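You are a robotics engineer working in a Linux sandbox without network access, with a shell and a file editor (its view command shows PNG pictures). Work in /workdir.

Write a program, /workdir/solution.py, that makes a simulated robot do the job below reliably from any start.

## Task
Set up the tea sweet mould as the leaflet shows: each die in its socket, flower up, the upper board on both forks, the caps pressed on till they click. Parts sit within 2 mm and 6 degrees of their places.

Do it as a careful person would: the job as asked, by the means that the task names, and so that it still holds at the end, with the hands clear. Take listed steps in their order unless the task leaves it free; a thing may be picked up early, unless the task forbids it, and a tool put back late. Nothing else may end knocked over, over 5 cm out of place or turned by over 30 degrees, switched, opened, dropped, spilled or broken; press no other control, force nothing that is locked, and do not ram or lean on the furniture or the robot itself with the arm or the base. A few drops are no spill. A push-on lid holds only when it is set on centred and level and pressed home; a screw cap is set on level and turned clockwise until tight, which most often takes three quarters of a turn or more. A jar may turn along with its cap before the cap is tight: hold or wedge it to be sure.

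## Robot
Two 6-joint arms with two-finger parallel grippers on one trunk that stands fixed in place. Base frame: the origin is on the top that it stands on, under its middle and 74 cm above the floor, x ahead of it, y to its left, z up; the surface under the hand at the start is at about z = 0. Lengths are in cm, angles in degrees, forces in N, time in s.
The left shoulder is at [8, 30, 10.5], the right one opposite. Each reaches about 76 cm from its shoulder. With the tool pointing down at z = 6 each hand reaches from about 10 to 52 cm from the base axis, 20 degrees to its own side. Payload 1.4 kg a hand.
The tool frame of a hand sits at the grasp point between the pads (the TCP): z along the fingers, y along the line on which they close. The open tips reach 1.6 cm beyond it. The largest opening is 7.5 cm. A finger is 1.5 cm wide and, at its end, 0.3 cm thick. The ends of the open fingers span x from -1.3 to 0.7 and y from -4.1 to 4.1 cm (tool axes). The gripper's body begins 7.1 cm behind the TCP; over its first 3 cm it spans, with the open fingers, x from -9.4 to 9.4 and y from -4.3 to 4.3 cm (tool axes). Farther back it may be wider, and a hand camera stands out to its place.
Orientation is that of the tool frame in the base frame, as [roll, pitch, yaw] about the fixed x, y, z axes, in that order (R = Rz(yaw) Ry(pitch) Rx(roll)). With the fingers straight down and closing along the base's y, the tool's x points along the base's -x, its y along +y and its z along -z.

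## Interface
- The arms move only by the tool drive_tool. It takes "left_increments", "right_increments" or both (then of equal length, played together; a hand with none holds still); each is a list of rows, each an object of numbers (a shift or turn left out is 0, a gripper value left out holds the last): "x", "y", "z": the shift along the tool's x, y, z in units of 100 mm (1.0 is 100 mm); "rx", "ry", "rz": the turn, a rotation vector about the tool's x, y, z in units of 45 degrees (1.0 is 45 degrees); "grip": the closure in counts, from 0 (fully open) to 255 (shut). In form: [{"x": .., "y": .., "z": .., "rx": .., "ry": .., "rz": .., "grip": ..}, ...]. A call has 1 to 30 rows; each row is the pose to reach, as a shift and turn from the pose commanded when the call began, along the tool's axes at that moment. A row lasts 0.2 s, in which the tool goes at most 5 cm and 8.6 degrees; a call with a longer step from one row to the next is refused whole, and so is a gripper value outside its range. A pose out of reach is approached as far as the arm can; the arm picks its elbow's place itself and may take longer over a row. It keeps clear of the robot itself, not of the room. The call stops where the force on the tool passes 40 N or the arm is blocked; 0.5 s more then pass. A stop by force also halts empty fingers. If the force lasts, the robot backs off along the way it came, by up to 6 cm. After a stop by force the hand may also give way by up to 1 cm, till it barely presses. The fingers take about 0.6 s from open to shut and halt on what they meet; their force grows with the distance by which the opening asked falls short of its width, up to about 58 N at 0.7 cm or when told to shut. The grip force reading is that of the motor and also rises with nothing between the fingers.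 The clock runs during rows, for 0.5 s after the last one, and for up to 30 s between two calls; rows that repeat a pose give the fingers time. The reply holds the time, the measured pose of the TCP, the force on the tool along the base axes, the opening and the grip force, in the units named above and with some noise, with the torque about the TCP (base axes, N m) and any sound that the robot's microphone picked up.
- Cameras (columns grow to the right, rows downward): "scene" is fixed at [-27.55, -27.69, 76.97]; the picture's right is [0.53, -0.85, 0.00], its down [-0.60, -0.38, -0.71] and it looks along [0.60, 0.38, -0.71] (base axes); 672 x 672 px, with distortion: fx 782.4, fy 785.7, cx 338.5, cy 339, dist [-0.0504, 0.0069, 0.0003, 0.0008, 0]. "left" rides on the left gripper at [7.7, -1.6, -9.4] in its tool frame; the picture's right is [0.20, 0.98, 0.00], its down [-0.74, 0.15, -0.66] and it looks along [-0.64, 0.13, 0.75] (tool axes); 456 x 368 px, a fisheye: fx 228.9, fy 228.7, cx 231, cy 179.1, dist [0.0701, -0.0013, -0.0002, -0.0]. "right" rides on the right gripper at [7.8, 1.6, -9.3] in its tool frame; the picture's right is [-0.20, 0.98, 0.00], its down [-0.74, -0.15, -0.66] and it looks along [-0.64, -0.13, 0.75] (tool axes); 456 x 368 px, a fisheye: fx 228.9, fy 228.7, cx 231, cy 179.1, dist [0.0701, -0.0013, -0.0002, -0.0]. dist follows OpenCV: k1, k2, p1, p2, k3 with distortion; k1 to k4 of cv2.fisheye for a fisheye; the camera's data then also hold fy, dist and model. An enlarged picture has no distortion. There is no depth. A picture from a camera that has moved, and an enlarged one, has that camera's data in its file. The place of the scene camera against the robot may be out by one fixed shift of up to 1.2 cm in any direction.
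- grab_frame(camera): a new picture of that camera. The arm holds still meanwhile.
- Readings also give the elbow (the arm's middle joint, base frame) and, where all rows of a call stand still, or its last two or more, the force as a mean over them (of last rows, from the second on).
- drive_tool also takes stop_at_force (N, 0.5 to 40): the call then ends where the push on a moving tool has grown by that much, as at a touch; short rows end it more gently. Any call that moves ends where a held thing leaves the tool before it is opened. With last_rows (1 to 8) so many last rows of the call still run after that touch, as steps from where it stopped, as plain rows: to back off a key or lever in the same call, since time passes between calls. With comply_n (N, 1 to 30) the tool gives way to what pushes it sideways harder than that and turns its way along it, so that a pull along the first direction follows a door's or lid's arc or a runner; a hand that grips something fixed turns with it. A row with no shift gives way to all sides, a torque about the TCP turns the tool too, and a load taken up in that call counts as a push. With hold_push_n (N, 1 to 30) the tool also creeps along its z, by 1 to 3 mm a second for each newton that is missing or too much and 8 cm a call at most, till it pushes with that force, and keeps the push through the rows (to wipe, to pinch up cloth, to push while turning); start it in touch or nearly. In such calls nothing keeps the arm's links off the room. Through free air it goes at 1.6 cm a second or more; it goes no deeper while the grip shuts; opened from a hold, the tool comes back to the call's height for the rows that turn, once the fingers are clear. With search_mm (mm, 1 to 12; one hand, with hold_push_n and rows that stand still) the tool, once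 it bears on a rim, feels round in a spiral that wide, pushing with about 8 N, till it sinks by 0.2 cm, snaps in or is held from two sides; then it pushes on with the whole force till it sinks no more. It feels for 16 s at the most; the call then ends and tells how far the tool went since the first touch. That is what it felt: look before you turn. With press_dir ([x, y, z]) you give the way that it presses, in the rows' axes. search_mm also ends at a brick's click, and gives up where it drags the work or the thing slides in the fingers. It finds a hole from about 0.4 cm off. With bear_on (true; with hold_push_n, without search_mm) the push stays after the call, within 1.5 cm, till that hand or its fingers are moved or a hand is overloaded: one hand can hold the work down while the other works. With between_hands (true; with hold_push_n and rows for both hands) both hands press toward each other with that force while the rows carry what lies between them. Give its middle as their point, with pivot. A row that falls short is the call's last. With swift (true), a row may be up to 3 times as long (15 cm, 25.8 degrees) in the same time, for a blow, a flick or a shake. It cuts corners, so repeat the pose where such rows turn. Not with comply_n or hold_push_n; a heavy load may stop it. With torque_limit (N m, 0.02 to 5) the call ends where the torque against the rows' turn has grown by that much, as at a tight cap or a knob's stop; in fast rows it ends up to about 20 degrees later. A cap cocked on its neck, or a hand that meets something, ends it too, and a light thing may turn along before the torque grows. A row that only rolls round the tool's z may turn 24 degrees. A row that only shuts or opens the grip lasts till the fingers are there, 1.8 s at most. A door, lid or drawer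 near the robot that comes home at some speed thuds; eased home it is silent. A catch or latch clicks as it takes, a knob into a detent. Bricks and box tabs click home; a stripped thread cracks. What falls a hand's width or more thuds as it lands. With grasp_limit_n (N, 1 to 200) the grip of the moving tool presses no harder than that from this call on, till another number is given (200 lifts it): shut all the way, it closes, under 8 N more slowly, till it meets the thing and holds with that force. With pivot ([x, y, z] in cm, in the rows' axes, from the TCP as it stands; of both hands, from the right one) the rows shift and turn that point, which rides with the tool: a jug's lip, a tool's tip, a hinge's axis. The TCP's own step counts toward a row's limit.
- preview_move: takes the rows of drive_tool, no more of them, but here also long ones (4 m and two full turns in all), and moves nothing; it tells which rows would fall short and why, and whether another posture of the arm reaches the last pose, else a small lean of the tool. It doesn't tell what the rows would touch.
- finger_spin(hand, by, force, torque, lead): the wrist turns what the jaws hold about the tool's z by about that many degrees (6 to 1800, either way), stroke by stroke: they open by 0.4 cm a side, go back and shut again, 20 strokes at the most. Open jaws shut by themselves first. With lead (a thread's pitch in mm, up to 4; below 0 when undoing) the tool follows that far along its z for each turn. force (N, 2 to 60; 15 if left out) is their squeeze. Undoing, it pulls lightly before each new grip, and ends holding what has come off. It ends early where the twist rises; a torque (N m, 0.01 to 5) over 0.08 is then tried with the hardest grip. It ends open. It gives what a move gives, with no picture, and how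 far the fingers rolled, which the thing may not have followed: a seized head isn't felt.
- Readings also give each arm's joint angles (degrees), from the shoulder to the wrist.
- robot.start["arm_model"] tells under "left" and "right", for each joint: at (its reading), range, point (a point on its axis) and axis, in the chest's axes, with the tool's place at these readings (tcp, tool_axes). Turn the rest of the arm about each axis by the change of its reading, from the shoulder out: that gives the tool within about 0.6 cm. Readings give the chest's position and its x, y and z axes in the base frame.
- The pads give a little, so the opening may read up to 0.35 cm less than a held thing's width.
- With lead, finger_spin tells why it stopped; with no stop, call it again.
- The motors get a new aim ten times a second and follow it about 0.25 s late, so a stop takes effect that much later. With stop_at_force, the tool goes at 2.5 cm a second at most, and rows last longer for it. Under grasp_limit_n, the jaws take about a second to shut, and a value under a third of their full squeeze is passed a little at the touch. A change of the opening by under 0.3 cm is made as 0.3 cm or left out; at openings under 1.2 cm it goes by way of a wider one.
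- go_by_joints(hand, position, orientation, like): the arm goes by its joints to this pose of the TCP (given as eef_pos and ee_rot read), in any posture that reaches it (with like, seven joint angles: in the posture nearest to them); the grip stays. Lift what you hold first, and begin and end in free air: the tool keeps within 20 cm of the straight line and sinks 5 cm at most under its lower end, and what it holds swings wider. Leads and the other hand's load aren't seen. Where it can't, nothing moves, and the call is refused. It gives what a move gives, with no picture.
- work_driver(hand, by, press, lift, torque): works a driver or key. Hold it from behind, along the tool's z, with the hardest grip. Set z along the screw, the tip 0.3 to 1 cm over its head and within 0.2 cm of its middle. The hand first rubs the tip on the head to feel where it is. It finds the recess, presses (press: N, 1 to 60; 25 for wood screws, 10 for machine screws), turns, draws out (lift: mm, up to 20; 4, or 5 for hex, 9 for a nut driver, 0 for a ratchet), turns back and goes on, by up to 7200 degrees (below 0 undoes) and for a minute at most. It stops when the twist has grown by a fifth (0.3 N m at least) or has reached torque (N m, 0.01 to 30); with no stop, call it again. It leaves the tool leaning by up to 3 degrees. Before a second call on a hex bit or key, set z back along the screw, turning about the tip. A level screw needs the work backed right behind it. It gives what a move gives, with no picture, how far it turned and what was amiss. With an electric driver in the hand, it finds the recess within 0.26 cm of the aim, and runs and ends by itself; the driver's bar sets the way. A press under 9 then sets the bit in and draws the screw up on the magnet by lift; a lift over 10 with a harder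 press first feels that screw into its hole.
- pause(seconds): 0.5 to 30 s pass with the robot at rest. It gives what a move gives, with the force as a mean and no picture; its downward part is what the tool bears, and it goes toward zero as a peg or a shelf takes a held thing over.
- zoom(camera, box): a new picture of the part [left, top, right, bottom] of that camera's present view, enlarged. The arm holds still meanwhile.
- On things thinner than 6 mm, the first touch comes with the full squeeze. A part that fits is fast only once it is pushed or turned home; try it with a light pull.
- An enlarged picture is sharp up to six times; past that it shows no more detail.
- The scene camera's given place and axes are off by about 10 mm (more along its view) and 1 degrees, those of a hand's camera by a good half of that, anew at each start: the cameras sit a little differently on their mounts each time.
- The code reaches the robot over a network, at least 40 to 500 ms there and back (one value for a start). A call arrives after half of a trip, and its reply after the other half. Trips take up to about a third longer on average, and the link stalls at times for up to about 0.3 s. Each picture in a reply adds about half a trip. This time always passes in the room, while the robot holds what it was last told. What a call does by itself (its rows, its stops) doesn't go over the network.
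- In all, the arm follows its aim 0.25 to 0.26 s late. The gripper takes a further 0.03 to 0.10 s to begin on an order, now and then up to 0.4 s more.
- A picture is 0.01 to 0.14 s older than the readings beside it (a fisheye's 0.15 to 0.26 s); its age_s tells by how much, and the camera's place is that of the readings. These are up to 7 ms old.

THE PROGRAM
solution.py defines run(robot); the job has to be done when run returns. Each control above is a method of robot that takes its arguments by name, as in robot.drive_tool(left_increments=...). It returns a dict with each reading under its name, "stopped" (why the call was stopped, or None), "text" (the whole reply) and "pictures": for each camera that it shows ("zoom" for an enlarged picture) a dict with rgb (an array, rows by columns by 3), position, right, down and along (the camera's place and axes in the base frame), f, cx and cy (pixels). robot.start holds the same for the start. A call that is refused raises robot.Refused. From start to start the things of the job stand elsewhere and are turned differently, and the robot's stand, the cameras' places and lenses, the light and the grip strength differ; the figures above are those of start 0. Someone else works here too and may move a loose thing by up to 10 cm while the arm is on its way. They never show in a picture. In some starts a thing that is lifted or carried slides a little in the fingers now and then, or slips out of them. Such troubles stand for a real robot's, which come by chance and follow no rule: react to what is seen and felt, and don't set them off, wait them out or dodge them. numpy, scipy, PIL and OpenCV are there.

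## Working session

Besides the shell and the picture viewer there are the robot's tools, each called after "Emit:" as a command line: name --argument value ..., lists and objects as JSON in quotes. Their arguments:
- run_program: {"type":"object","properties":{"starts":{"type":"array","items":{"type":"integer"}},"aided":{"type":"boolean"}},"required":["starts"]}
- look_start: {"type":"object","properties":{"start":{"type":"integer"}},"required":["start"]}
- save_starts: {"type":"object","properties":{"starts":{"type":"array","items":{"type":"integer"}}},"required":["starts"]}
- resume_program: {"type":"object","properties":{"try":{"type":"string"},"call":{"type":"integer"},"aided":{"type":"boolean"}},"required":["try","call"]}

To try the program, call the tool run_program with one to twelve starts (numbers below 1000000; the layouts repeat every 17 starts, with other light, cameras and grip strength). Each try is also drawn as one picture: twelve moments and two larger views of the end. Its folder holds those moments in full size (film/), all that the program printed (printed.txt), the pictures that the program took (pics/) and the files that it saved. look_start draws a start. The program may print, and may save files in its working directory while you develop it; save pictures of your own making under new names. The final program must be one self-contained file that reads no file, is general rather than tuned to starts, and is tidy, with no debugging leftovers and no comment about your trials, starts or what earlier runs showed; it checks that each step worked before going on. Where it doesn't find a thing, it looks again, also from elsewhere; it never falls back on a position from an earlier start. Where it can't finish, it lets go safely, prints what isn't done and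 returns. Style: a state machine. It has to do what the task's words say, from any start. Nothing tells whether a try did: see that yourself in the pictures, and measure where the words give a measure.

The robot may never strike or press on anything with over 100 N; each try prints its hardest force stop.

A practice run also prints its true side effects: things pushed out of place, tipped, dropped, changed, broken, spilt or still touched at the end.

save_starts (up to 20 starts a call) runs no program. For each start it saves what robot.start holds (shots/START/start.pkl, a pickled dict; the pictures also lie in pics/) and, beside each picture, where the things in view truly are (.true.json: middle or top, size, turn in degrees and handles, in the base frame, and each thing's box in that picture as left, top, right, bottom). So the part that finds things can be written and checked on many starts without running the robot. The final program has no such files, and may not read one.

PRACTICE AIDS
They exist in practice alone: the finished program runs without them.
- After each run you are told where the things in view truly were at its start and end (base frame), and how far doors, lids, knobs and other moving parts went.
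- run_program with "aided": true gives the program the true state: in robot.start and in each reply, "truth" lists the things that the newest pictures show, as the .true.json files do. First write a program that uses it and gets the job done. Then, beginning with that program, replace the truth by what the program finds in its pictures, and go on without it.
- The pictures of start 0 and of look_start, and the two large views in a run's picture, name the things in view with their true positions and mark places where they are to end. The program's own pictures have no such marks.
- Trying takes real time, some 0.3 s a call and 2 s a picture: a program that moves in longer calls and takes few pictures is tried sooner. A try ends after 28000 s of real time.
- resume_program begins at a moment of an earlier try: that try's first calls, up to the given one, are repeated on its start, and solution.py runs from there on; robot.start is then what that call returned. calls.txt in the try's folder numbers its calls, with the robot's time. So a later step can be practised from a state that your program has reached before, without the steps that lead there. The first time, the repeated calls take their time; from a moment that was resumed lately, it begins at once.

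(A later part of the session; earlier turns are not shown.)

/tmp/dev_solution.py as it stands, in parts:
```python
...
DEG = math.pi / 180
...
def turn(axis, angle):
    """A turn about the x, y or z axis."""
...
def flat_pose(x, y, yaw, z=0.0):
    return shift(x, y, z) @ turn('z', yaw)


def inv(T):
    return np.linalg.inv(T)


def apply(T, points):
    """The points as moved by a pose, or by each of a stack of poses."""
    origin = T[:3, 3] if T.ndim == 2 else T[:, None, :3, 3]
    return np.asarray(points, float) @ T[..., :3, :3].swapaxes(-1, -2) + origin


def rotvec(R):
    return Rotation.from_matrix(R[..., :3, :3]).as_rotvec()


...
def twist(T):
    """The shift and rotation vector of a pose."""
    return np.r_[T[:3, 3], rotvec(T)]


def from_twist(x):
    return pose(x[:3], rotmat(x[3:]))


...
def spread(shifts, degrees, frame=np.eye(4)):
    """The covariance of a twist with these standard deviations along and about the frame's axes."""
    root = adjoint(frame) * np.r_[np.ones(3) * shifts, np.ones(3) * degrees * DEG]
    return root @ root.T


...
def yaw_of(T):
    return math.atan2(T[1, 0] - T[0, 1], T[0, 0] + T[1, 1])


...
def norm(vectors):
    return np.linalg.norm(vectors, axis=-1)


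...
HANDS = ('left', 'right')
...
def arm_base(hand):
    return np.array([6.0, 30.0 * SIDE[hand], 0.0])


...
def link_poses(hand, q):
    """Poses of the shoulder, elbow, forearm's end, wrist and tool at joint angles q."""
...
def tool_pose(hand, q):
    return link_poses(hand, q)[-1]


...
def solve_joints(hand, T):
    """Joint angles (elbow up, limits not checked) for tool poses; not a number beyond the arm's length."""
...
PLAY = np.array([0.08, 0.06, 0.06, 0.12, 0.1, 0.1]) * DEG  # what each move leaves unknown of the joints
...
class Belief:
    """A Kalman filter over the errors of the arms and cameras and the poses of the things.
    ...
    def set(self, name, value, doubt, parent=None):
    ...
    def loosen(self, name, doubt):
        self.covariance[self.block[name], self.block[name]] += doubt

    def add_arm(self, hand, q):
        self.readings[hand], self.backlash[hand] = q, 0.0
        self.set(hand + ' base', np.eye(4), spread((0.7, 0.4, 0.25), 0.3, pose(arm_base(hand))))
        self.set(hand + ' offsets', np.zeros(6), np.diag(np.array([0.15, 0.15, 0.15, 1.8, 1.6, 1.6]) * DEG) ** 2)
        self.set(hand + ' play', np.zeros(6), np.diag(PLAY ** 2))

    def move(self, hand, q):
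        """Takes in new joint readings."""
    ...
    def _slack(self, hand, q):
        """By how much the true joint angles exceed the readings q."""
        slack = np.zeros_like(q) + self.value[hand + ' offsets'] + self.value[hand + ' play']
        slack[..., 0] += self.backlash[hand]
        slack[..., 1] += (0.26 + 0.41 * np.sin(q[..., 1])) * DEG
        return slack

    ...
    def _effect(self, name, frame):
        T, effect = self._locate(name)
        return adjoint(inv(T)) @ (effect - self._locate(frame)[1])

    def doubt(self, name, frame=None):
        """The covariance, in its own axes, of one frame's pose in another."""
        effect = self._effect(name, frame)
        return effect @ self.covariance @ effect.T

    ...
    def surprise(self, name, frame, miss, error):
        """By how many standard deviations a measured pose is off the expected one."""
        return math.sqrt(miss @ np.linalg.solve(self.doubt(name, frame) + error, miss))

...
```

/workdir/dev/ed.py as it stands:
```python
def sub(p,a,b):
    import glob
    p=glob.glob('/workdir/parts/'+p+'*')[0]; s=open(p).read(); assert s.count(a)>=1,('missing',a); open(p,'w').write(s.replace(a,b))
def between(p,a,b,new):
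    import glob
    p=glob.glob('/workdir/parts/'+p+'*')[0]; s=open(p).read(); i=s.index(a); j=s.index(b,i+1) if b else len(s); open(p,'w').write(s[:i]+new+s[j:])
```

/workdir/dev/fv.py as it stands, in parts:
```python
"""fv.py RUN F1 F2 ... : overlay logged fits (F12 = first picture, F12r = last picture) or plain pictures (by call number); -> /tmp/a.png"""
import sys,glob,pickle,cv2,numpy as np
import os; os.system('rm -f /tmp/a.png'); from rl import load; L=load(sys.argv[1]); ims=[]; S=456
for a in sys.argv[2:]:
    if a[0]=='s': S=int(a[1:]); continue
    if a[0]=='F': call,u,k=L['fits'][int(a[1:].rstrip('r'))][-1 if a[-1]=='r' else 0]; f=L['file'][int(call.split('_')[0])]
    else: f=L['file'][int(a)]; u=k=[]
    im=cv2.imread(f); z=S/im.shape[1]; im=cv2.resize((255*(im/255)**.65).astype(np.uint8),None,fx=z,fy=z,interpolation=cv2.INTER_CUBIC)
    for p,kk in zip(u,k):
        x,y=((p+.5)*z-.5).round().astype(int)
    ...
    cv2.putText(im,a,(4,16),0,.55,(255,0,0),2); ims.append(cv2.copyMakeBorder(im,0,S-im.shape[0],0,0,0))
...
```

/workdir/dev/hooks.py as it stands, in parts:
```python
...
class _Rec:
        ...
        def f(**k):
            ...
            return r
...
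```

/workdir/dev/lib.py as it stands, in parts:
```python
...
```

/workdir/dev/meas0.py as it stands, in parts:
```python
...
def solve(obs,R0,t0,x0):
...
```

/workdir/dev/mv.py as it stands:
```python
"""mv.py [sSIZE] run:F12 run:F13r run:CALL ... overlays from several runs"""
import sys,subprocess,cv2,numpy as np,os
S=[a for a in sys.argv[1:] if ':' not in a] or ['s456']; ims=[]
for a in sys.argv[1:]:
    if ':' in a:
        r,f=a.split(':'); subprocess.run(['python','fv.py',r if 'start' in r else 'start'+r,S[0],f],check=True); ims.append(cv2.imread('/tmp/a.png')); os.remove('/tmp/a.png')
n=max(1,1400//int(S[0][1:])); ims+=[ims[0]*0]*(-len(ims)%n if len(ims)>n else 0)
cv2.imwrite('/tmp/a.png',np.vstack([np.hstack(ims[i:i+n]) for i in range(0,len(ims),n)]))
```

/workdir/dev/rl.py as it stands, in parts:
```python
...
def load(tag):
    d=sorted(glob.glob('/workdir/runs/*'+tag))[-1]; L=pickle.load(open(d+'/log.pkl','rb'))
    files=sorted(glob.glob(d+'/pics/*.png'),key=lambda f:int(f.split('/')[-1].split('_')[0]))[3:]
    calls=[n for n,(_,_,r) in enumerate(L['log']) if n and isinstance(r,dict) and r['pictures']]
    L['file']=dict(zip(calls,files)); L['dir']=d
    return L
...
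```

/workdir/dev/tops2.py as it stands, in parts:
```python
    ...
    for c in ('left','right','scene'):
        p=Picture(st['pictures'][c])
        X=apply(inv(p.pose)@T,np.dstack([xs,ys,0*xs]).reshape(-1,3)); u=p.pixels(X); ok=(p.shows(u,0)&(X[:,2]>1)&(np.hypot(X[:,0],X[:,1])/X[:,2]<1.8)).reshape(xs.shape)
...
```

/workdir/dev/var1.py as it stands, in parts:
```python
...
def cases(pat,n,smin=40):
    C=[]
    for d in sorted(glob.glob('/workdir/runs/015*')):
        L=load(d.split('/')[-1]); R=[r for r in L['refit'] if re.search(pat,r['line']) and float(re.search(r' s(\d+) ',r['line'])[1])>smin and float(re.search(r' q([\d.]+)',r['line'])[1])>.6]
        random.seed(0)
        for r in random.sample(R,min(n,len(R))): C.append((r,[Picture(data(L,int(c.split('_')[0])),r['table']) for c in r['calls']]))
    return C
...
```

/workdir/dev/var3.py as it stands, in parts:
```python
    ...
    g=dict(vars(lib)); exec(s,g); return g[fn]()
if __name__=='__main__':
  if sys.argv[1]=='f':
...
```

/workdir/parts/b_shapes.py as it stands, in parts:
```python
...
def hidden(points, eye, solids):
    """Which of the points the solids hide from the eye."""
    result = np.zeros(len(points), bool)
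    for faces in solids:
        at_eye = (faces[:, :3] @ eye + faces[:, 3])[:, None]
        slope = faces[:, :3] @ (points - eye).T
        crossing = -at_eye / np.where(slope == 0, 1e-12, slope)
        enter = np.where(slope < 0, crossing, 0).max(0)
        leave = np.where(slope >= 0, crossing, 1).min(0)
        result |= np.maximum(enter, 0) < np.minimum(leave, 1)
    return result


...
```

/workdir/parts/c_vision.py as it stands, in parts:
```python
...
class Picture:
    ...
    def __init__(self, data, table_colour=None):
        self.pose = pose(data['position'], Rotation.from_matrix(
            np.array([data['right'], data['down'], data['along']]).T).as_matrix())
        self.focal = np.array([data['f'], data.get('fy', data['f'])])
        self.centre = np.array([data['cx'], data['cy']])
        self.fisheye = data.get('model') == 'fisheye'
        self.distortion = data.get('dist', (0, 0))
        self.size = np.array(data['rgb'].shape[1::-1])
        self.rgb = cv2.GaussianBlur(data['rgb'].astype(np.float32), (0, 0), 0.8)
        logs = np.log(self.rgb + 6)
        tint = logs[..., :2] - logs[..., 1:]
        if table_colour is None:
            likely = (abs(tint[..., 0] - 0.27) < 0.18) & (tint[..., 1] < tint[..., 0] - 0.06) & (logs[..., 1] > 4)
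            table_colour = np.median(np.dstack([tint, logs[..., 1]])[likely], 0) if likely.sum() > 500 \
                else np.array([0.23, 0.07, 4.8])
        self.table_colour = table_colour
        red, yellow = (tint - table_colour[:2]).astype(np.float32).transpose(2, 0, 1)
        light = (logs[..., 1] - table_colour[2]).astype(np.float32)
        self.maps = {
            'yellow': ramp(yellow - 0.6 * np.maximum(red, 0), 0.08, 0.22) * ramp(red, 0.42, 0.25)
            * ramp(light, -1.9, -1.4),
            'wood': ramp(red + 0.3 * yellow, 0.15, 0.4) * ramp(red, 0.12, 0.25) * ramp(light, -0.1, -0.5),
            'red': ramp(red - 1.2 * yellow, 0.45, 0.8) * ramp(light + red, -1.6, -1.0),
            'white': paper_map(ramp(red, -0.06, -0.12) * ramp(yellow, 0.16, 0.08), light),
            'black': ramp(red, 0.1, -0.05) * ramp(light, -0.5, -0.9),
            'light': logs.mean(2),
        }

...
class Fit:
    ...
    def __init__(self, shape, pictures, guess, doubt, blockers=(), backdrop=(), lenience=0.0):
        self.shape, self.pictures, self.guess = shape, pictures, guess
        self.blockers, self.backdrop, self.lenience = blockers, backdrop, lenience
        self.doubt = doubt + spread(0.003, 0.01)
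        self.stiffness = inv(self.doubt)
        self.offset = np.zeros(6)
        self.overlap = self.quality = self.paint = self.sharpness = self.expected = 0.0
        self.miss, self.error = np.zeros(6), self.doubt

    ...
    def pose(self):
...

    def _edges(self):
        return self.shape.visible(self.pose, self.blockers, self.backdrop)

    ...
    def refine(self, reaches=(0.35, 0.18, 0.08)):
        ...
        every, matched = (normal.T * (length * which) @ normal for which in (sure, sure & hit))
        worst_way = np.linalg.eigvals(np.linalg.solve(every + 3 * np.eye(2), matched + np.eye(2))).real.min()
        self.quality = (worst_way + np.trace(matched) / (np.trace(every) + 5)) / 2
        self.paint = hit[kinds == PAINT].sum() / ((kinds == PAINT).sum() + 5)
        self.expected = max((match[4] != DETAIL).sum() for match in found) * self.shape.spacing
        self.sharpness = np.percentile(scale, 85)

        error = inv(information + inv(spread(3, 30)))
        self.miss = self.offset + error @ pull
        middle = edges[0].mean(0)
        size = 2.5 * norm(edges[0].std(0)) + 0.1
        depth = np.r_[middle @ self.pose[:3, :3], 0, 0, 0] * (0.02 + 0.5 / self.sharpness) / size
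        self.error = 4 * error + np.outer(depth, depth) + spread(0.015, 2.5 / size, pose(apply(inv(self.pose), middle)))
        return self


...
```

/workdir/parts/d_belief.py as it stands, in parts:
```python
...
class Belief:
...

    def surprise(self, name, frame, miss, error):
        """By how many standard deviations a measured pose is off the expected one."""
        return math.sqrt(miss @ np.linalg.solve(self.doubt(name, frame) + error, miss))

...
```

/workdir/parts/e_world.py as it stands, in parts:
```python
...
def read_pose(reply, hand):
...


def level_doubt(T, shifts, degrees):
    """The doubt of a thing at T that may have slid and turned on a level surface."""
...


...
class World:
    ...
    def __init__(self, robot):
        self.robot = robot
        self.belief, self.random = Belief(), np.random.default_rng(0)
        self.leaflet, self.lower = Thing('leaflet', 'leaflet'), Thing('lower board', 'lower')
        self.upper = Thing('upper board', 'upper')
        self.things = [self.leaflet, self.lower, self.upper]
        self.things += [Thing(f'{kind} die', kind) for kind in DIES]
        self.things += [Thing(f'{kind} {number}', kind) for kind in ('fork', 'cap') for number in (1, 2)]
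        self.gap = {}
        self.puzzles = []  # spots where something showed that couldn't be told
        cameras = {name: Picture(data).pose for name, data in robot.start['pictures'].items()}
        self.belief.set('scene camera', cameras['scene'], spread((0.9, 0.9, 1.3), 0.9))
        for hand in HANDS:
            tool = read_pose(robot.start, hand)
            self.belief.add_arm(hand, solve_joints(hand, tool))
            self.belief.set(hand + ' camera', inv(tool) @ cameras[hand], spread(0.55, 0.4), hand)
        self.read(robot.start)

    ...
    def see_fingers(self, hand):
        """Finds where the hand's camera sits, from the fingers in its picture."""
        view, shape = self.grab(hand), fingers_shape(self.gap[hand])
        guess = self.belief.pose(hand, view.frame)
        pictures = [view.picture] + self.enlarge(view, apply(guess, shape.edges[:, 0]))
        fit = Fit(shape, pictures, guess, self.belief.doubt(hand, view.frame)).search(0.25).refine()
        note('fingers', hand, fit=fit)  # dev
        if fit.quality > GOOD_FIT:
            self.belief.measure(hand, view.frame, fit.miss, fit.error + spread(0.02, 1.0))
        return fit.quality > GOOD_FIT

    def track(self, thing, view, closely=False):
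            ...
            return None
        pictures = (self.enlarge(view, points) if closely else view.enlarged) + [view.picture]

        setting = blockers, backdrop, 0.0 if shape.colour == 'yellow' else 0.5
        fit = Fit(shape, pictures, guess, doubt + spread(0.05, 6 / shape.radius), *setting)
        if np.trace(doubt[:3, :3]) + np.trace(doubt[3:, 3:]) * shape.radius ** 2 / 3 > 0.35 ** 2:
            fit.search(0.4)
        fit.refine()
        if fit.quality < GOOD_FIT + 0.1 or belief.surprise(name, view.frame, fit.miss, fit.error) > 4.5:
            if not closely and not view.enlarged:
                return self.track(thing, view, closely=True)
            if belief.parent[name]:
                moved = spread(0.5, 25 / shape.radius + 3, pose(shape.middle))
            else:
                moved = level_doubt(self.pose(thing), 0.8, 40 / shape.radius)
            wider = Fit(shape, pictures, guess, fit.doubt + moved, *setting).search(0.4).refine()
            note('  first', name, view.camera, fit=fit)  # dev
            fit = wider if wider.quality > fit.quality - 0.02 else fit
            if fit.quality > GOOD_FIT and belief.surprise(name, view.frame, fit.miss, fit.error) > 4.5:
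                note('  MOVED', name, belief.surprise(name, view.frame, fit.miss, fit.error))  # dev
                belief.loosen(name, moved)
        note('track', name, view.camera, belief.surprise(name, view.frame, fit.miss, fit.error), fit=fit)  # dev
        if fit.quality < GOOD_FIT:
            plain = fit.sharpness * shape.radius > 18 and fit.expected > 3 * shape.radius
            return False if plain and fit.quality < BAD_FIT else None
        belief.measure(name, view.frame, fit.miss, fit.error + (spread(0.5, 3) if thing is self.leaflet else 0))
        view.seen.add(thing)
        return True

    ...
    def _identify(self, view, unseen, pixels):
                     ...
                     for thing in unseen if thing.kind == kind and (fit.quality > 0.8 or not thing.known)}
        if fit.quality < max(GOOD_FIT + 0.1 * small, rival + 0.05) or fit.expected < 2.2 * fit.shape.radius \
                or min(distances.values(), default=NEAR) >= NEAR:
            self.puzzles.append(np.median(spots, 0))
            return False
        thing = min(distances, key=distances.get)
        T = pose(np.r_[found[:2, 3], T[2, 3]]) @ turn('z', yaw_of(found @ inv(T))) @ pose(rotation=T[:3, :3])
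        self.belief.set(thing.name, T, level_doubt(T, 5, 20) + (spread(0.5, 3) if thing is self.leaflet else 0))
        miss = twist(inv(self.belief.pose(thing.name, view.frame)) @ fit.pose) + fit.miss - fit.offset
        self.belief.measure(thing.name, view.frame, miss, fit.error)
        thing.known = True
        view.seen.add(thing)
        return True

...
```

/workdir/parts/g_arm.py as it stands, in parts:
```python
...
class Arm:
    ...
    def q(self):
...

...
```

```bash
cd /workdir/dev && python - <<'E'
from ed import *
between('d','    def surprise(',None,'''    def surprise(self, name, frame, fit):
        """By how many standard deviations a measured pose is off the expected one."""
        miss = fit.miss(self.pose(name, frame))
        return math.sqrt(miss @ np.linalg.solve(self.doubt(name, frame) + fit.error, miss))

    def measure(self, name, frame, fit, extra_error=0.0):
        """Takes in a measured pose of one frame in another."""
        before, change = dict(self.value), np.zeros(len(self.covariance))
        for _ in range(3):
            effect = self._effect(name, frame)
            shared = effect @ self.covariance
            gain = np.linalg.solve(shared @ effect.T + fit.error + extra_error, shared).T
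            change = gain @ (fit.miss(self.pose(name, frame)) + effect @ change)
            for key, value in before.items():
                step = change[self.block[key]]
                self.value[key] = value + step if value.ndim == 1 else value @ from_twist(step)
        self.covariance -= gain @ shared
        self.covariance = (self.covariance + self.covariance.T) / 2


''')
sub('c','self.miss, self.error = np.zeros(6), self.doubt','self.held_back, self.error = np.zeros(6), self.doubt')
sub('c','self.miss = self.offset + error @ pull','self.held_back = error @ pull')
sub('c','''    def _edges(self):''','''    def miss(self, expected):
        """The twist from an expected pose to the one that the pictures give without the pull of the guess."""
        return twist(inv(expected) @ self.pose) + self.held_back

    def _edges(self):''')
sub('e','self.belief.measure(hand, view.frame, fit.miss, fit.error + spread(0.02, 1.0))','self.belief.measure(hand, view.frame, fit, spread(0.02, 1.0))')
sub('e','view.frame, fit.miss, fit.error)','view.frame, fit)')
sub('e','belief.measure(name, view.frame, fit.miss, fit.error + (spread(0.5, 3) if thing is self.leaflet else 0))','belief.measure(name, view.frame, fit, spread(0.5, 3) * (thing is self.leaflet))')
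sub('e','''        miss = twist(inv(self.belief.pose(thing.name, view.frame)) @ fit.pose) + fit.miss - fit.offset
        self.belief.measure(thing.name, view.frame, miss, fit.error)''','''        self.belief.measure(thing.name, view.frame, fit)''')
sub('b','''        slope = faces[:, :3] @ (points - eye).T
''','''        if at_eye.max() < 0:
            continue
        slope = faces[:, :3] @ (points - eye).T
''')
sub('b','''"""Which of the points the solids hide from the eye."""''','''"""Which of the points the solids hide from the eye. One that holds the eye hides nothing."""''')
E
cat > rep.py <<'E'
"""replay logged fits of static things through the belief"""
from lib import *
import re
class F:
    def __init__(s,r): s.pose=r['pose']; s.error=r['error']
    def miss(s,e): return twist(inv(e)@s.pose)
def replay(d,verbose=False,heal=0):
    L=pickle.load(open(d+'/log.pkl','rb')); st=L['log'][0][2]; b=Belief()
    cam={c:pose(p['position'],Rotation.from_matrix(np.array([p['right'],p['down'],p['along']]).T).as_matrix()) for c,p in st['pictures'].items()}
    b.set('scene camera', cam['scene'], spread((0.9, 0.9, 1.3), 0.9))
    for h in HANDS:
        t=read_pose(st,h); b.add_arm(h,solve_joints(h,t)); b.set(h+' camera',inv(t)@cam[h],spread(.55,.4),h)
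    n=0; S=[]
    for r in L['refit']:
        m=re.match(r'(\d+) \S+ (fingers|identify lower|track lower board) (\w+) .* q([\d.]+)',r['line'])
        if not m or float(m[4])<.6: continue
        while n<int(m[1]):
            n+=1; rep=L['log'][n][2]
            if isinstance(rep,dict) and 'left_eef_pos' in rep:
                for h in HANDS: b.move(h,solve_joints(h,read_pose(rep,h)))
        fr=m[3]+' camera'; f=F(r)
        if m[2]=='fingers': b.measure(m[3],fr,f,spread(.02,1)); continue
        if 'lower' not in b.value:
            T=b.pose(fr)@f.pose; T=flat_pose(*T[:2,3],yaw_of(T)); b.set('lower',T,level_doubt(T,5,20))
        s=b.surprise('lower',fr,f); S.append(s)
        if s>4.5:
            b.loosen('lower',level_doubt(b.pose('lower'),.8,2))
            if heal and m[3]!='scene': b.loosen(m[3]+' offsets',np.diag((heal*PLAY)**2))
        b.measure('lower',fr,f)
    print(d[-11:],'n>4.5: %d rms %.1f'%((np.array(S)>4.5).sum(),np.sqrt(np.mean(np.square(S)))),*(np.r_[b.value[h+' offsets'][3:]/DEG,b.value[h+' base'][:3,3]] for h in HANDS))
    if verbose: print(' '.join('%.0f'%s for s in S))
if __name__=='__main__':
    np.set_printoptions(precision=1)
    for d in sorted(glob.glob('/workdir/runs/015*')): replay(d,d.endswith('t15'))
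    replay('/workdir/runs/015_start15',True,4)
E
python rep.py; python mv.py s456 15:F22 15:F22r 15:F28r
```

```text
/015_start0 n>4.5: 0 rms 1.9 [-2.1  1.1 -2.0 -0.7  0.1 -0.5] [ 1.6  0.1  0.8  0.3 -0.2 -0.5]
/015_start1 n>4.5: 1 rms 1.8 [ 2.3  0.8  0.5  0.2 -0.1 -0.2] [ 0.6  0.2  1.8 -0.7 -0.1 -0.3]
015_start12 n>4.5: 1 rms 2.0 [ 3.5  1.3 -0.3  0.9 -0.1 -0.5] [ 1.5  2.0  1.4 -0.5 -0.0 -0.0]
015_start13 n>4.5: 0 rms 1.8 [ 0.9  0.6 -6.5  0.2  0.3 -0.6] [-2.1  1.2  3.2 -1.2 -0.4 -0.5]
015_start14 n>4.5: 0 rms 1.8 [-0.7  0.5 -1.4 -0.8 -0.2 -0.2] [ 1.6  1.5 -0.3  0.3 -0.1 -0.4]
015_start15 n>4.5: 20 rms 7.5 [ 0.0  0.0  0.0  0.0  0.0  0.0] [11.3 -2.9 -1.7  1.1 -0.3 -1.0]
0 6 6 2 8 6 5 1 2 1 12 2 2 2 18 17 1 1 2 2 3 14 6 4 2 1 3 3 3 3 7 2 2 2 1 2 8 3 2 2 2 1 17 4 3 4 3 3 3 4 28 5 5 4 4 2 1 2 23 8 3 3 3 6 19 4
015_start16 n>4.5: 0 rms 1.8 [ 2.1  0.6 -0.2  0.5 -0.1 -0.7] [ 0.5 -1.2 -1.1 -0.4 -0.0 -0.5]
/015_start4 n>4.5: 0 rms 1.6 [-0.7  1.5  1.2 -0.1 -0.1 -0.5] [-1.0  1.8 -0.7 -0.6  0.0 -0.2]
/015_start5 n>4.5: 1 rms 1.7 [ 2.3  1.1  0.8  0.0  0.1 -0.7] [ 4.3 -0.5  1.4  0.7 -0.1 -0.6]
/015_start6 n>4.5: 4 rms 2.5 [ 0.5  1.7 -1.7 -0.2  0.3 -0.5] [ 1.3 -1.3  5.4 -0.1 -0.5 -0.3]
/015_start8 n>4.5: 2 rms 1.9 [ 2.3  3.0 -1.6  0.3  0.2 -0.3] [ 1.8 -0.5 -0.0  0.1 -0.0 -0.6]
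/015_start9 n>4.5: 5 rms 2.6 [-2.4 -1.8  3.8 -1.1 -0.4  0.1] [ 1.1  1.6  2.7 -0.0  0.2 -0.2]
015_start15 n>4.5: 19 rms 6.2 [ 0.0  0.0  0.0  0.0  0.0  0.0] [12.1 -3.1 -2.9  0.9 -0.2 -0.9]
0 6 6 2 8 6 5 1 2 1 11 1 2 2 14 15 1 0 2 2 3 14 5 3 2 1 2 2 2 4 6 1 2 2 1 1 7 2 2 2 2 1 12 4 3 4 3 3 3 4 20 3 5 4 4 2 1 2 21 8 3 3 3 5 13 3
```

View /tmp/a.png

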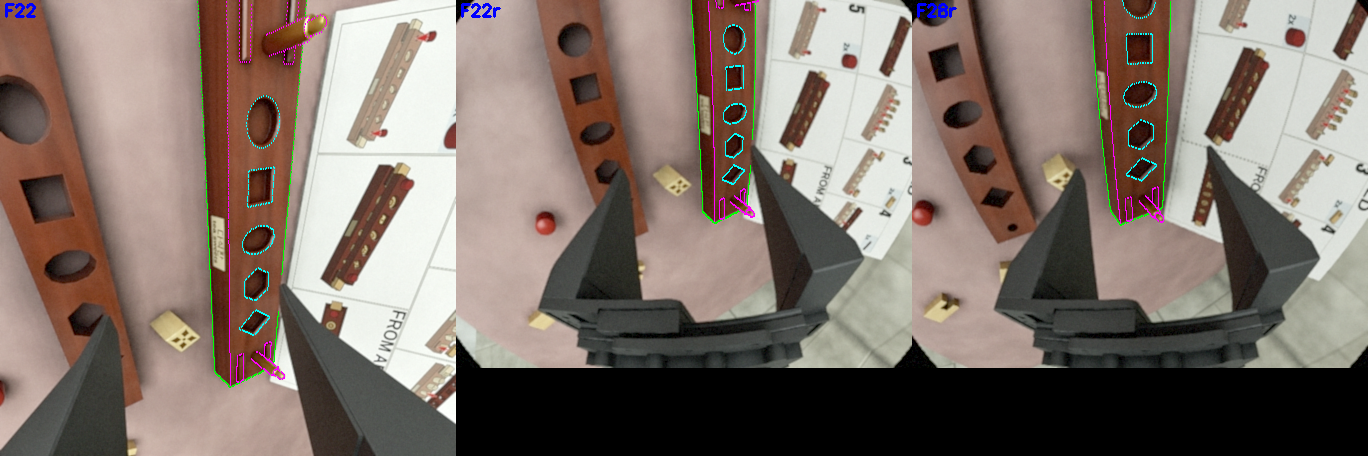

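```bash
cd /workdir/dev && cat > rep2.py <<'E'
from rep import *
from scipy.optimize import least_squares
np.set_printoptions(precision=1)
def data(d):
    L=pickle.load(open(d+'/log.pkl','rb')); st=L['log'][0][2]; b=Belief()
    for h in HANDS:
        p=st['pictures'][h]; cam=pose(p['position'],Rotation.from_matrix(np.array([p['right'],p['down'],p['along']]).T).as_matrix())
        t=read_pose(st,h); b.add_arm(h,solve_joints(h,t)); b.set(h+' camera',inv(t)@cam,spread(.55,.4),h)
    q0={h:b.readings[h] for h in HANDS}
    n=0; O={h:[] for h in HANDS}
    for r in L['refit']:
        m=re.match(r'(\d+) \S+ (fingers|track lower board) (left|right) .* q([\d.]+)',r['line'])
        if not m or float(m[4])<.6: continue
        while n<int(m[1]):
            n+=1; rep=L['log'][n][2]
            if isinstance(rep,dict) and 'left_eef_pos' in rep:
                for h in HANDS: b.move(h,solve_joints(h,read_pose(rep,h)))
        h=m[3]; q=b.readings[h]+b._slack(h,b.readings[h])
        if len(O[h])<2 or norm(q-O[h][-1][1])>10*DEG: O[h].append((m[2],q,r['pose'],r['error']))
    return b,q0,O
if __name__=='__main__':
  for d in sorted(glob.glob('/workdir/runs/015*')):
    b,q0,O=data(d)
    import json
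    i=int(d.split('start')[1])%17
    t=next(t for f in glob.glob('/workdir/shots/%d/pics/*.true.json'%i) for t in json.load(open(f))['things'] if 'lower' in t['name']); B=flat_pose(*t['centre'][:2],t['yaw']*DEG)
    for h in HANDS:
        if len(O[h])<6: continue
        sd=np.r_[[5]*3,[.4*DEG]*3,np.array([.5,1,1,8,8,8])*DEG,[1]*3,[.5*DEG]*3,.3*DEG]
        def res(x):
            x=x*sd; C=b.value[h+' camera']@from_twist(x[12:18]); R=[x/sd]
            for k,q,P,E in O[h]:
                X=inv(C) if k=='fingers' else inv(from_twist(x[:6])@tool_pose(h,q+x[6:12])@C)@B@turn('z',x[18])
                R.append(np.linalg.solve(np.linalg.cholesky(E+(spread(.02,1) if k=='fingers' else spread(.05,.15))),twist(inv(X)@P)))
            return np.concatenate(R)
        s=least_squares(res,np.zeros(19),loss='soft_l1',f_scale=2); x=s.x*sd
        e=lambda q:(from_twist(x[:6])@tool_pose(h,q+x[6:12])-tool_pose(h,q))[:3,3]
        print(d[-7:],h[0],len(O[h]),'rms %.1f'%np.sqrt(np.mean(s.fun**2)),'base',apply(from_twist(x[:6]),arm_base(h))-arm_base(h),'off',x[6:12]/DEG,'cam',x[12:15],'err@home',e(q0[h]),flush=True)
E
python rep2.py
```

```text
_start0 l 23 rms 0.8 base [-0.4  0.4 -0.2] off [-0.1 -0.2  0.9 -2.6  1.0 -1.8] cam [-0.4  0.2  0.2] err@home [ 0.1 -0.2  0.0]
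_start0 r 11 rms 0.7 base [ 0.4  0.1 -0.6] off [-0.2 -0.5 -0.2  2.0  0.3  1.3] cam [-0.1  0.5  0.1] err@home [-0.5 -0.1  0.1]
_start1 l 6 rms 0.5 base [ 0.8 -0.1 -0.0] off [ 0.3 -0.2  0.9  1.7  0.9  0.3] cam [-0.1  0.1  0.3] err@home [-0.3  0.2  0.1]
_start1 r 37 rms 0.8 base [ 0.2 -0.2 -0.4] off [ 0.2 -0.2 -0.1  0.6  0.2  1.8] cam [-0.3 -0.1 -0.9] err@home [-0.1  0.1  0.1]
start12 l 31 rms 0.9 base [ 1.5  0.4 -0.8] off [-0.1  0.1 -0.2  3.5  1.2 -0.3] cam [-0.2  0.3  0.0] err@home [ 1.0 -1.1 -0.4]
start13 l 23 rms 0.7 base [ 0.5  0.3 -0.5] off [ 0.3  0.4  0.1  1.1  0.5 -6.7] cam [-0.2  0.2  0.1] err@home [-0.2 -0.2  0.0]
start13 r 10 rms 0.6 base [-0.4 -0.4 -0.2] off [ 0.3 -0.2  0.6 -2.4  1.1  3.6] cam [-0.3  0.3  0.1] err@home [ 0.1 -0.0  0.1]
start14 r 33 rms 0.7 base [ 0.8  0.6 -0.4] off [-0.1 -0.1  0.7  1.2  1.4 -0.4] cam [-0.4  0.9 -0.1] err@home [-0.2  0.9 -0.5]
start15 r 35 rms 6.1 base [ 3.0  0.4 -3.9] off [-1.0 -0.5 -6.4 17.2 -2.5 -1.4] cam [-0.3 -0.2 -0.2] err@home [-2.0  0.2  0.2]
start16 l 18 rms 0.7 base [ 1.6  0.1 -0.4] off [ 0.1 -0.1  1.1  1.8  0.7 -0.1] cam [-0.4  0.6 -0.3] err@home [ 0.2 -0.1  0.1]
start16 r 17 rms 0.7 base [ 0.4 -0.0 -0.3] off [-0.2 -0.2  0.4  0.3 -1.2 -1.1] cam [-0.2  0.8 -0.1] err@home [-0.0  0.0  0.1]
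_start4 l 18 rms 0.6 base [-0.1  0.1 -0.4] off [ 0.2 -0.4  0.0 -0.6  1.6  1.4] cam [-0.2 -0.2 -1.2] err@home [-0.0 -0.1  0.1]
_start4 r 18 rms 0.6 base [-0.3  0.4 -0.2] off [ 0.2 -0.4  0.3 -1.0  1.8 -0.7] cam [ 0.3  1.0  0.1] err@home [-0.1 -0.0  0.0]
_start5 l 23 rms 0.6 base [ 1.1  0.1 -0.8] off [-0.0 -0.4 -0.1  2.4  1.1  0.8] cam [ 0.1 -0.0  0.1] err@home [ 0.5 -0.8 -0.3]
_start5 r 7 rms 0.6 base [ 1.5 -0.1 -0.7] off [-0.3 -0.3 -0.4  4.6 -0.6  1.5] cam [ 0.7  0.3 -0.9] err@home [-0.4  0.1  0.2]
_start6 l 27 rms 0.8 base [ 0.5  0.3 -0.4] off [ 0.3 -0.0  0.4  0.4  1.7 -2.1] cam [-0.4  0.6 -0.3] err@home [ 0.2 -0.3 -0.3]
_start6 r 9 rms 1.5 base [ 0.7 -0.6 -0.4] off [-0.0 -0.5  0.3  1.1 -0.7  5.4] cam [ 0.2  0.2 -0.4] err@home [ 0.1  0.0 -0.0]
_start8 l 7 rms 0.5 base [ 0.8  0.4 -0.2] off [ 0.6  0.1  0.2  2.0  3.2 -1.5] cam [ 0.3 -0.5  0.1] err@home [ 0.0 -0.5  0.0]
_start8 r 23 rms 0.7 base [ 1.1 -0.0 -0.5] off [ 0.0 -0.1  0.5  1.7 -0.5 -0.0] cam [ 0.2  0.3  0.6] err@home [ 0.0  0.1  0.1]
_start9 l 16 rms 1.1 base [-1.0 -0.6 -0.0] off [-0.1 -1.1  0.4 -2.4 -1.7  3.8] cam [ 0.2  0.2 -0.8] err@home [-0.1  0.0 -0.0]
_start9 r 22 rms 1.0 base [ 0.3 -0.1 -0.6] off [ 0.3 -0.8 -0.0  1.0  1.7  2.9] cam [-0.5  0.3 -0.5] err@home [-0.2  0.3 -0.1]
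```

```bash
cd /workdir/dev && cat > rep3.py <<'E'
from rep2 import *
d='/workdir/runs/015_start15'; b,q0,O=data(d); h='right'
C=inv(O[h][0][2]); B=flat_pose(48.7,-12.3,-46.5*DEG)
for k,q,P,E in O[h][1:]:
    T=B@inv(P)@inv(C); R=tool_pose(h,q)
    print((q/DEG).round().astype(int),'dp',T[:3,3]-R[:3,3],'dr',rotvec(T@inv(R))/DEG,'dq',(solve_joints(h,T)-q)/DEG)
E
python rep3.py
```

```text
[ -1  -9 107  55 -25  42] dp [ 0.4 -0.1 -1.4] dr [  0.8  10.1   2.3] dq [-0.5  9.8 -7.6  9.1 -1.5 -2.7]
[  6   9  90  50 -20  46] dp [-0.4 -0.5 -1.9] dr [-0.1  9.4  2.3] dq [-1.3  7.8 -7.5 10.2 -2.2 -3.0]
[  6  27  82  67 -39 105] dp [-0.6 -0.5 -0.3] dr [ 1.1  9.2  1.4] dq [-1.2  6.5 -8.4 13.1 -2.0 -3.4]
[ 54  40  58  60  -6 -33] dp [ 0.6 -4.1 -1.5] dr [-6.8  7.0  2.3] dq [-4.2  4.0 -4.8 11.3 -3.2 -5.9]
[32 29 71 56  0 -9] dp [-0.9 -2.5 -1.6] dr [-4.4  9.3  2.2] dq [-2.7  5.9 -7.2 11.7 -2.5 -4.3]
[ 31  30  80  45  -1 -10] dp [-0.8 -2.5 -1.6] dr [-4.2  9.4  2.2] dq [-2.8  6.0 -7.5 12.0 -2.7 -4.3]
[ 19  37  57  60   3   7] dp [-2.3 -1.5 -1.5] dr [-2.0 10.0  2.1] dq [-1.4  4.7 -6.4 11.7 -2.3 -2.8]
[ 18  39  64  51   3   7] dp [-2.2 -1.5 -1.5] dr [-1.9 10.0  2.2] dq [-1.4  4.7 -6.5 11.7 -2.4 -2.9]
[ 18  40  57  58   3   7] dp [-2.5 -1.5 -1.4] dr [-1.8 10.0  2.1] dq [-1.4  4.4 -6.0 11.6 -2.5 -2.8]
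[ 10  17  94  40   9  21] dp [-0.9 -0.7 -2.0] dr [-0.9 10.3  2.3] dq [-1.3  7.2 -7.7 10.4 -2.2 -2.9]
[ 14  37  58  54   5   9] dp [-2.4 -1.1 -1.9] dr [-1.3  9.7  2.0] dq [-1.1  3.9 -4.7 10.4 -2.2 -2.4]
[ 14  40  63  46   4   8] dp [-2.3 -1.1 -1.9] dr [-1.4  9.9  2.1] dq [-1.1  4.5 -5.8 11.2 -2.2 -2.4]
[ 14  41  55  53   4   8] dp [-2.6 -1.1 -1.9] dr [-1.4  9.8  2.0] dq [-1.1  3.8 -4.8 10.7 -2.1 -2.3]
[ 28  30  71  53  21  49] dp [-1.2 -2.1 -2.0] dr [-3.5  9.7  2.3] dq [-2.3  5.0 -5.8  9.7 -2.8 -4.0]
[ 28  28  80  45  22  51] dp [-0.8 -2.2 -2.1] dr [-3.3  9.8  2.3] dq [-2.9  5.6 -6.4  9.5 -3.3 -4.5]
[-13  -4 109  80  -1  26] dp [ 0.4  0.8  0.6] dr [ 3.5  8.9  1.3] dq [ 1.4  8.8 -7.2  7.8 -1.5 -0.1]
[ 50  -1 119  79  20  41] dp [ 1.2 -3.6  1.0] dr [-6.1  8.8  0.8] dq [ -8.7   4.0  -2.1   5.0   1.3 -10.3]
[ 57  29  84  60  37 -84] dp [ 2.1 -3.4 -1.7] dr [-7.0  7.8  1.9] dq [-5.9  1.8 -0.5  3.6 -3.0 -9.2]
[ 58  31  90  51  37 -84] dp [ 2.1 -3.2 -1.6] dr [-7.2  7.7  2.1] dq [-5.6  2.0 -1.0  3.9 -2.9 -9.2]
[41 32 64 75 -3 89] dp [-0.5 -3.0 -1.1] dr [-5.4  9.3  1.7] dq [-3.4  6.5 -8.2 12.8 -2.0 -4.9]
[39 33 75 62 -3 87] dp [-0.6 -2.9 -1.0] dr [-5.1  9.5  1.8] dq [-3.3  6.4 -8.3 13.0 -2.1 -4.9]
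[  2  40  50  57 -17 -35] dp [-2.9 -0.4 -2.0] dr [ 1.3  8.9  1.5] dq [-1.1  2.2 -2.1  9.3 -2.6 -1.6]
[  3  47  41  59 -17 -36] dp [-3.2 -0.4 -1.9] dr [ 1.1  9.0  1.5] dq [-1.0  1.2 -0.5  8.8 -2.5 -1.5]
[  3  45  56  46 -17 -35] dp [-3.0 -0.7 -2.0] dr [ 0.8  9.2  0.6] dq [-1.1  2.3 -2.3  9.5 -1.9 -1.0]
[ 35   7  82  60 -10 -96] dp [ 0.6 -2.2 -3.2] dr [-4.0  9.0  1.1] dq [-4.6  6.4 -4.9  9.1 -3.9 -4.5]
[-14  10 101  29 -37  76] dp [ 0.3  0.7 -2.3] dr [ 2.8  8.4  1.0] dq [ 0.8  6.1 -5.3  7.8 -0.8  0.4]
[ 53   8  90  55  10 -95] dp [ 1.8 -3.1 -2.7] dr [-7.1  8.7  0.6] dq [-6.4  6.1 -5.5  9.7 -4.5 -5.9]
[  38   -4  110   34   37 -109] dp [ 2.2 -1.8 -3.6] dr [-5.0  9.8  1.5] dq [-5.8  6.2 -3.6  5.0 -5.6 -5.9]
[ 45  30  64  65   3   2] dp [ 0.6 -3.2 -1.4] dr [-6.1  8.4  0.5] dq [-4.2  7.0 -9.0 12.1 -2.5 -4.1]
[ 9 38 54 53  0 -3] dp [-2.7 -1.1 -2.2] dr [-0.1 10.3  0.0] dq [-1.4  3.7 -4.6 11.1 -1.9 -0.5]
[ 9 46 43 56 -1 -4] dp [-3.3 -1.1 -2.2] dr [-0.6 10.4  0.4] dq [-1.1  2.5 -2.8 10.8 -1.5 -0.8]
[ 9 51 31 63 -1 -5] dp [-3.7 -1.2 -2.1] dr [ 0.0 10.4 -0.2] dq [-1.3  0.1  1.3  8.9 -1.8 -0.3]
[ 35  29  48  75   2 -20] dp [-0.9 -2.5 -1.8] dr [-4.7  9.5  0.4] dq [-2.8  7.2 -9.9 13.2 -2.5 -2.3]
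[ 22  28  56  66  11 -78] dp [-1.3 -1.6 -2.6] dr [-1.9 10.3  0.6] dq [-2.2  5.4 -6.7 11.3 -2.8 -1.7]
```

```bash
cd /workdir/dev && cat > rep4.py <<'E'
from rep2 import *
d='/workdir/runs/015_start15'; b,q0,O=data(d); h='right'
L=pickle.load(open(d+'/log.pkl','rb'))
for n in (0,45,120,180,430,590):
    r=next(x[2] for x in L['log'][n:] if 'right_eef_pos' in x[2]); print(np.array(r['right_joint angles']),solve_joints(h,read_pose(r,h))/DEG,r['right_elbow'],link_poses(h,solve_joints(h,read_pose(r,h)))[1][:3,3])
print(L['log'][0][2]['arm_model']['right'])
E
python rep4.py | cut -c1-900; cd ..; ./n 15 | grep -E 'track lower board scene|identify lower' | cut -c1-130
```

```text
[  0.5  23.8   0.0  73.8  78.4  89.7   0.4] [ 0.5 23.7 73.9 78.3 -0.3  0.4] [18.7, -29.9, 34.7] [ 18.6 -29.9  34.7]
[ 13.7  -7.8   0.0 115.3  80.3 107.5  58.9] [ 13.7  -7.9 115.3  80.3  17.5  58.9] [4.41, -30.39, 36.68] [  4.4 -30.4  36.7]
[32.1 28.4  0.0 70.9 55.8 89.7 -8.9] [32.1 28.3 71.0 55.7 -0.4 -9.0] [18.29, -22.29, 33.69] [ 18.3 -22.3  33.7]
[ 14.0  36.5   0.0  58.1  54.1  95.1   9.2] [ 14.0  36.5  58.1  54.1   5.0   9.2] [23.2, -25.72, 31.72] [ 23.2 -25.7  31.7]
[  3.5  44.8   0.0  56.5  45.7  73.9 -35.9] [  3.5  44.8  56.6  45.8 -16.2 -35.9] [26.61, -28.7, 29.19] [ 26.6 -28.7  29.2]
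[ 8.6 45.8  0.0 46.1 52.4 89.0 -4.7] [ 8.6 45.9 46.1 52.5 -1.1 -4.7] [26.71, -26.9, 28.89] [ 26.7 -26.9  28.9]
{'at': [0.49, 23.8, 0.0, 73.77, 78.36, 89.69, 0.42], 'range': [[-148.0, 173.0], [-88.0, 118.0], [0.0, 0.0], [2.0, 175.0], [-88.0, 88.0], [2.0, 178.0], [-118.0, 118.0]], 'point': [[6.0, -30.0, -4.09], [8.0, -29.98, 0.0], [8.0, -29.98, 0.0], [18.65, -29.89, 24.16], [43.73, -29.68, 26.88], [48.19, -29.64, 19.77], [44.51, -29.65, 15.97]], 'axis': [[0.0, 0.0, 1.0], [-0.0085, 1.0, 0.0], [0.0, 0.0, 0.0], [-0.0085, 1.0, 0.0], [-0.0085, 1.0, 0.0], [-0.9974, -0.0085, -0.0709], [0.0709, 0.006, -0.9975]], 'slides': [False, False, False, False, False, False, False], 'tcp': [41.04, -29.58, 2.59], 'tool_axes': [[-0.9975, -0.0012, -0.0709], [-0.0016, 1.0, 0.0059], [0.0709, 0.006, -0.9975]]}
14 18s identify lower scene rival 0.46 [48.9 -12.1 -0.0] -48.81 0.00 F3 q0.87 p0.00 e147 s15 [1.3 -4.1 -7.9 0.0 -0.0 1.3]
61 91s track lower board scene 2.96 F45 q0.92 p0.00 e147 s4 [-2.5 -0.7 -0.6 -0.1 -0.1 0.2]
287 380s identify lower scene rival 0.42 [46.3 -10.8 -0.0] -48.81 0.00 F183 q0.96 p0.68 e268 s15 [5.1 -9.0 3.2 -0.5 0.2 1.9]
```

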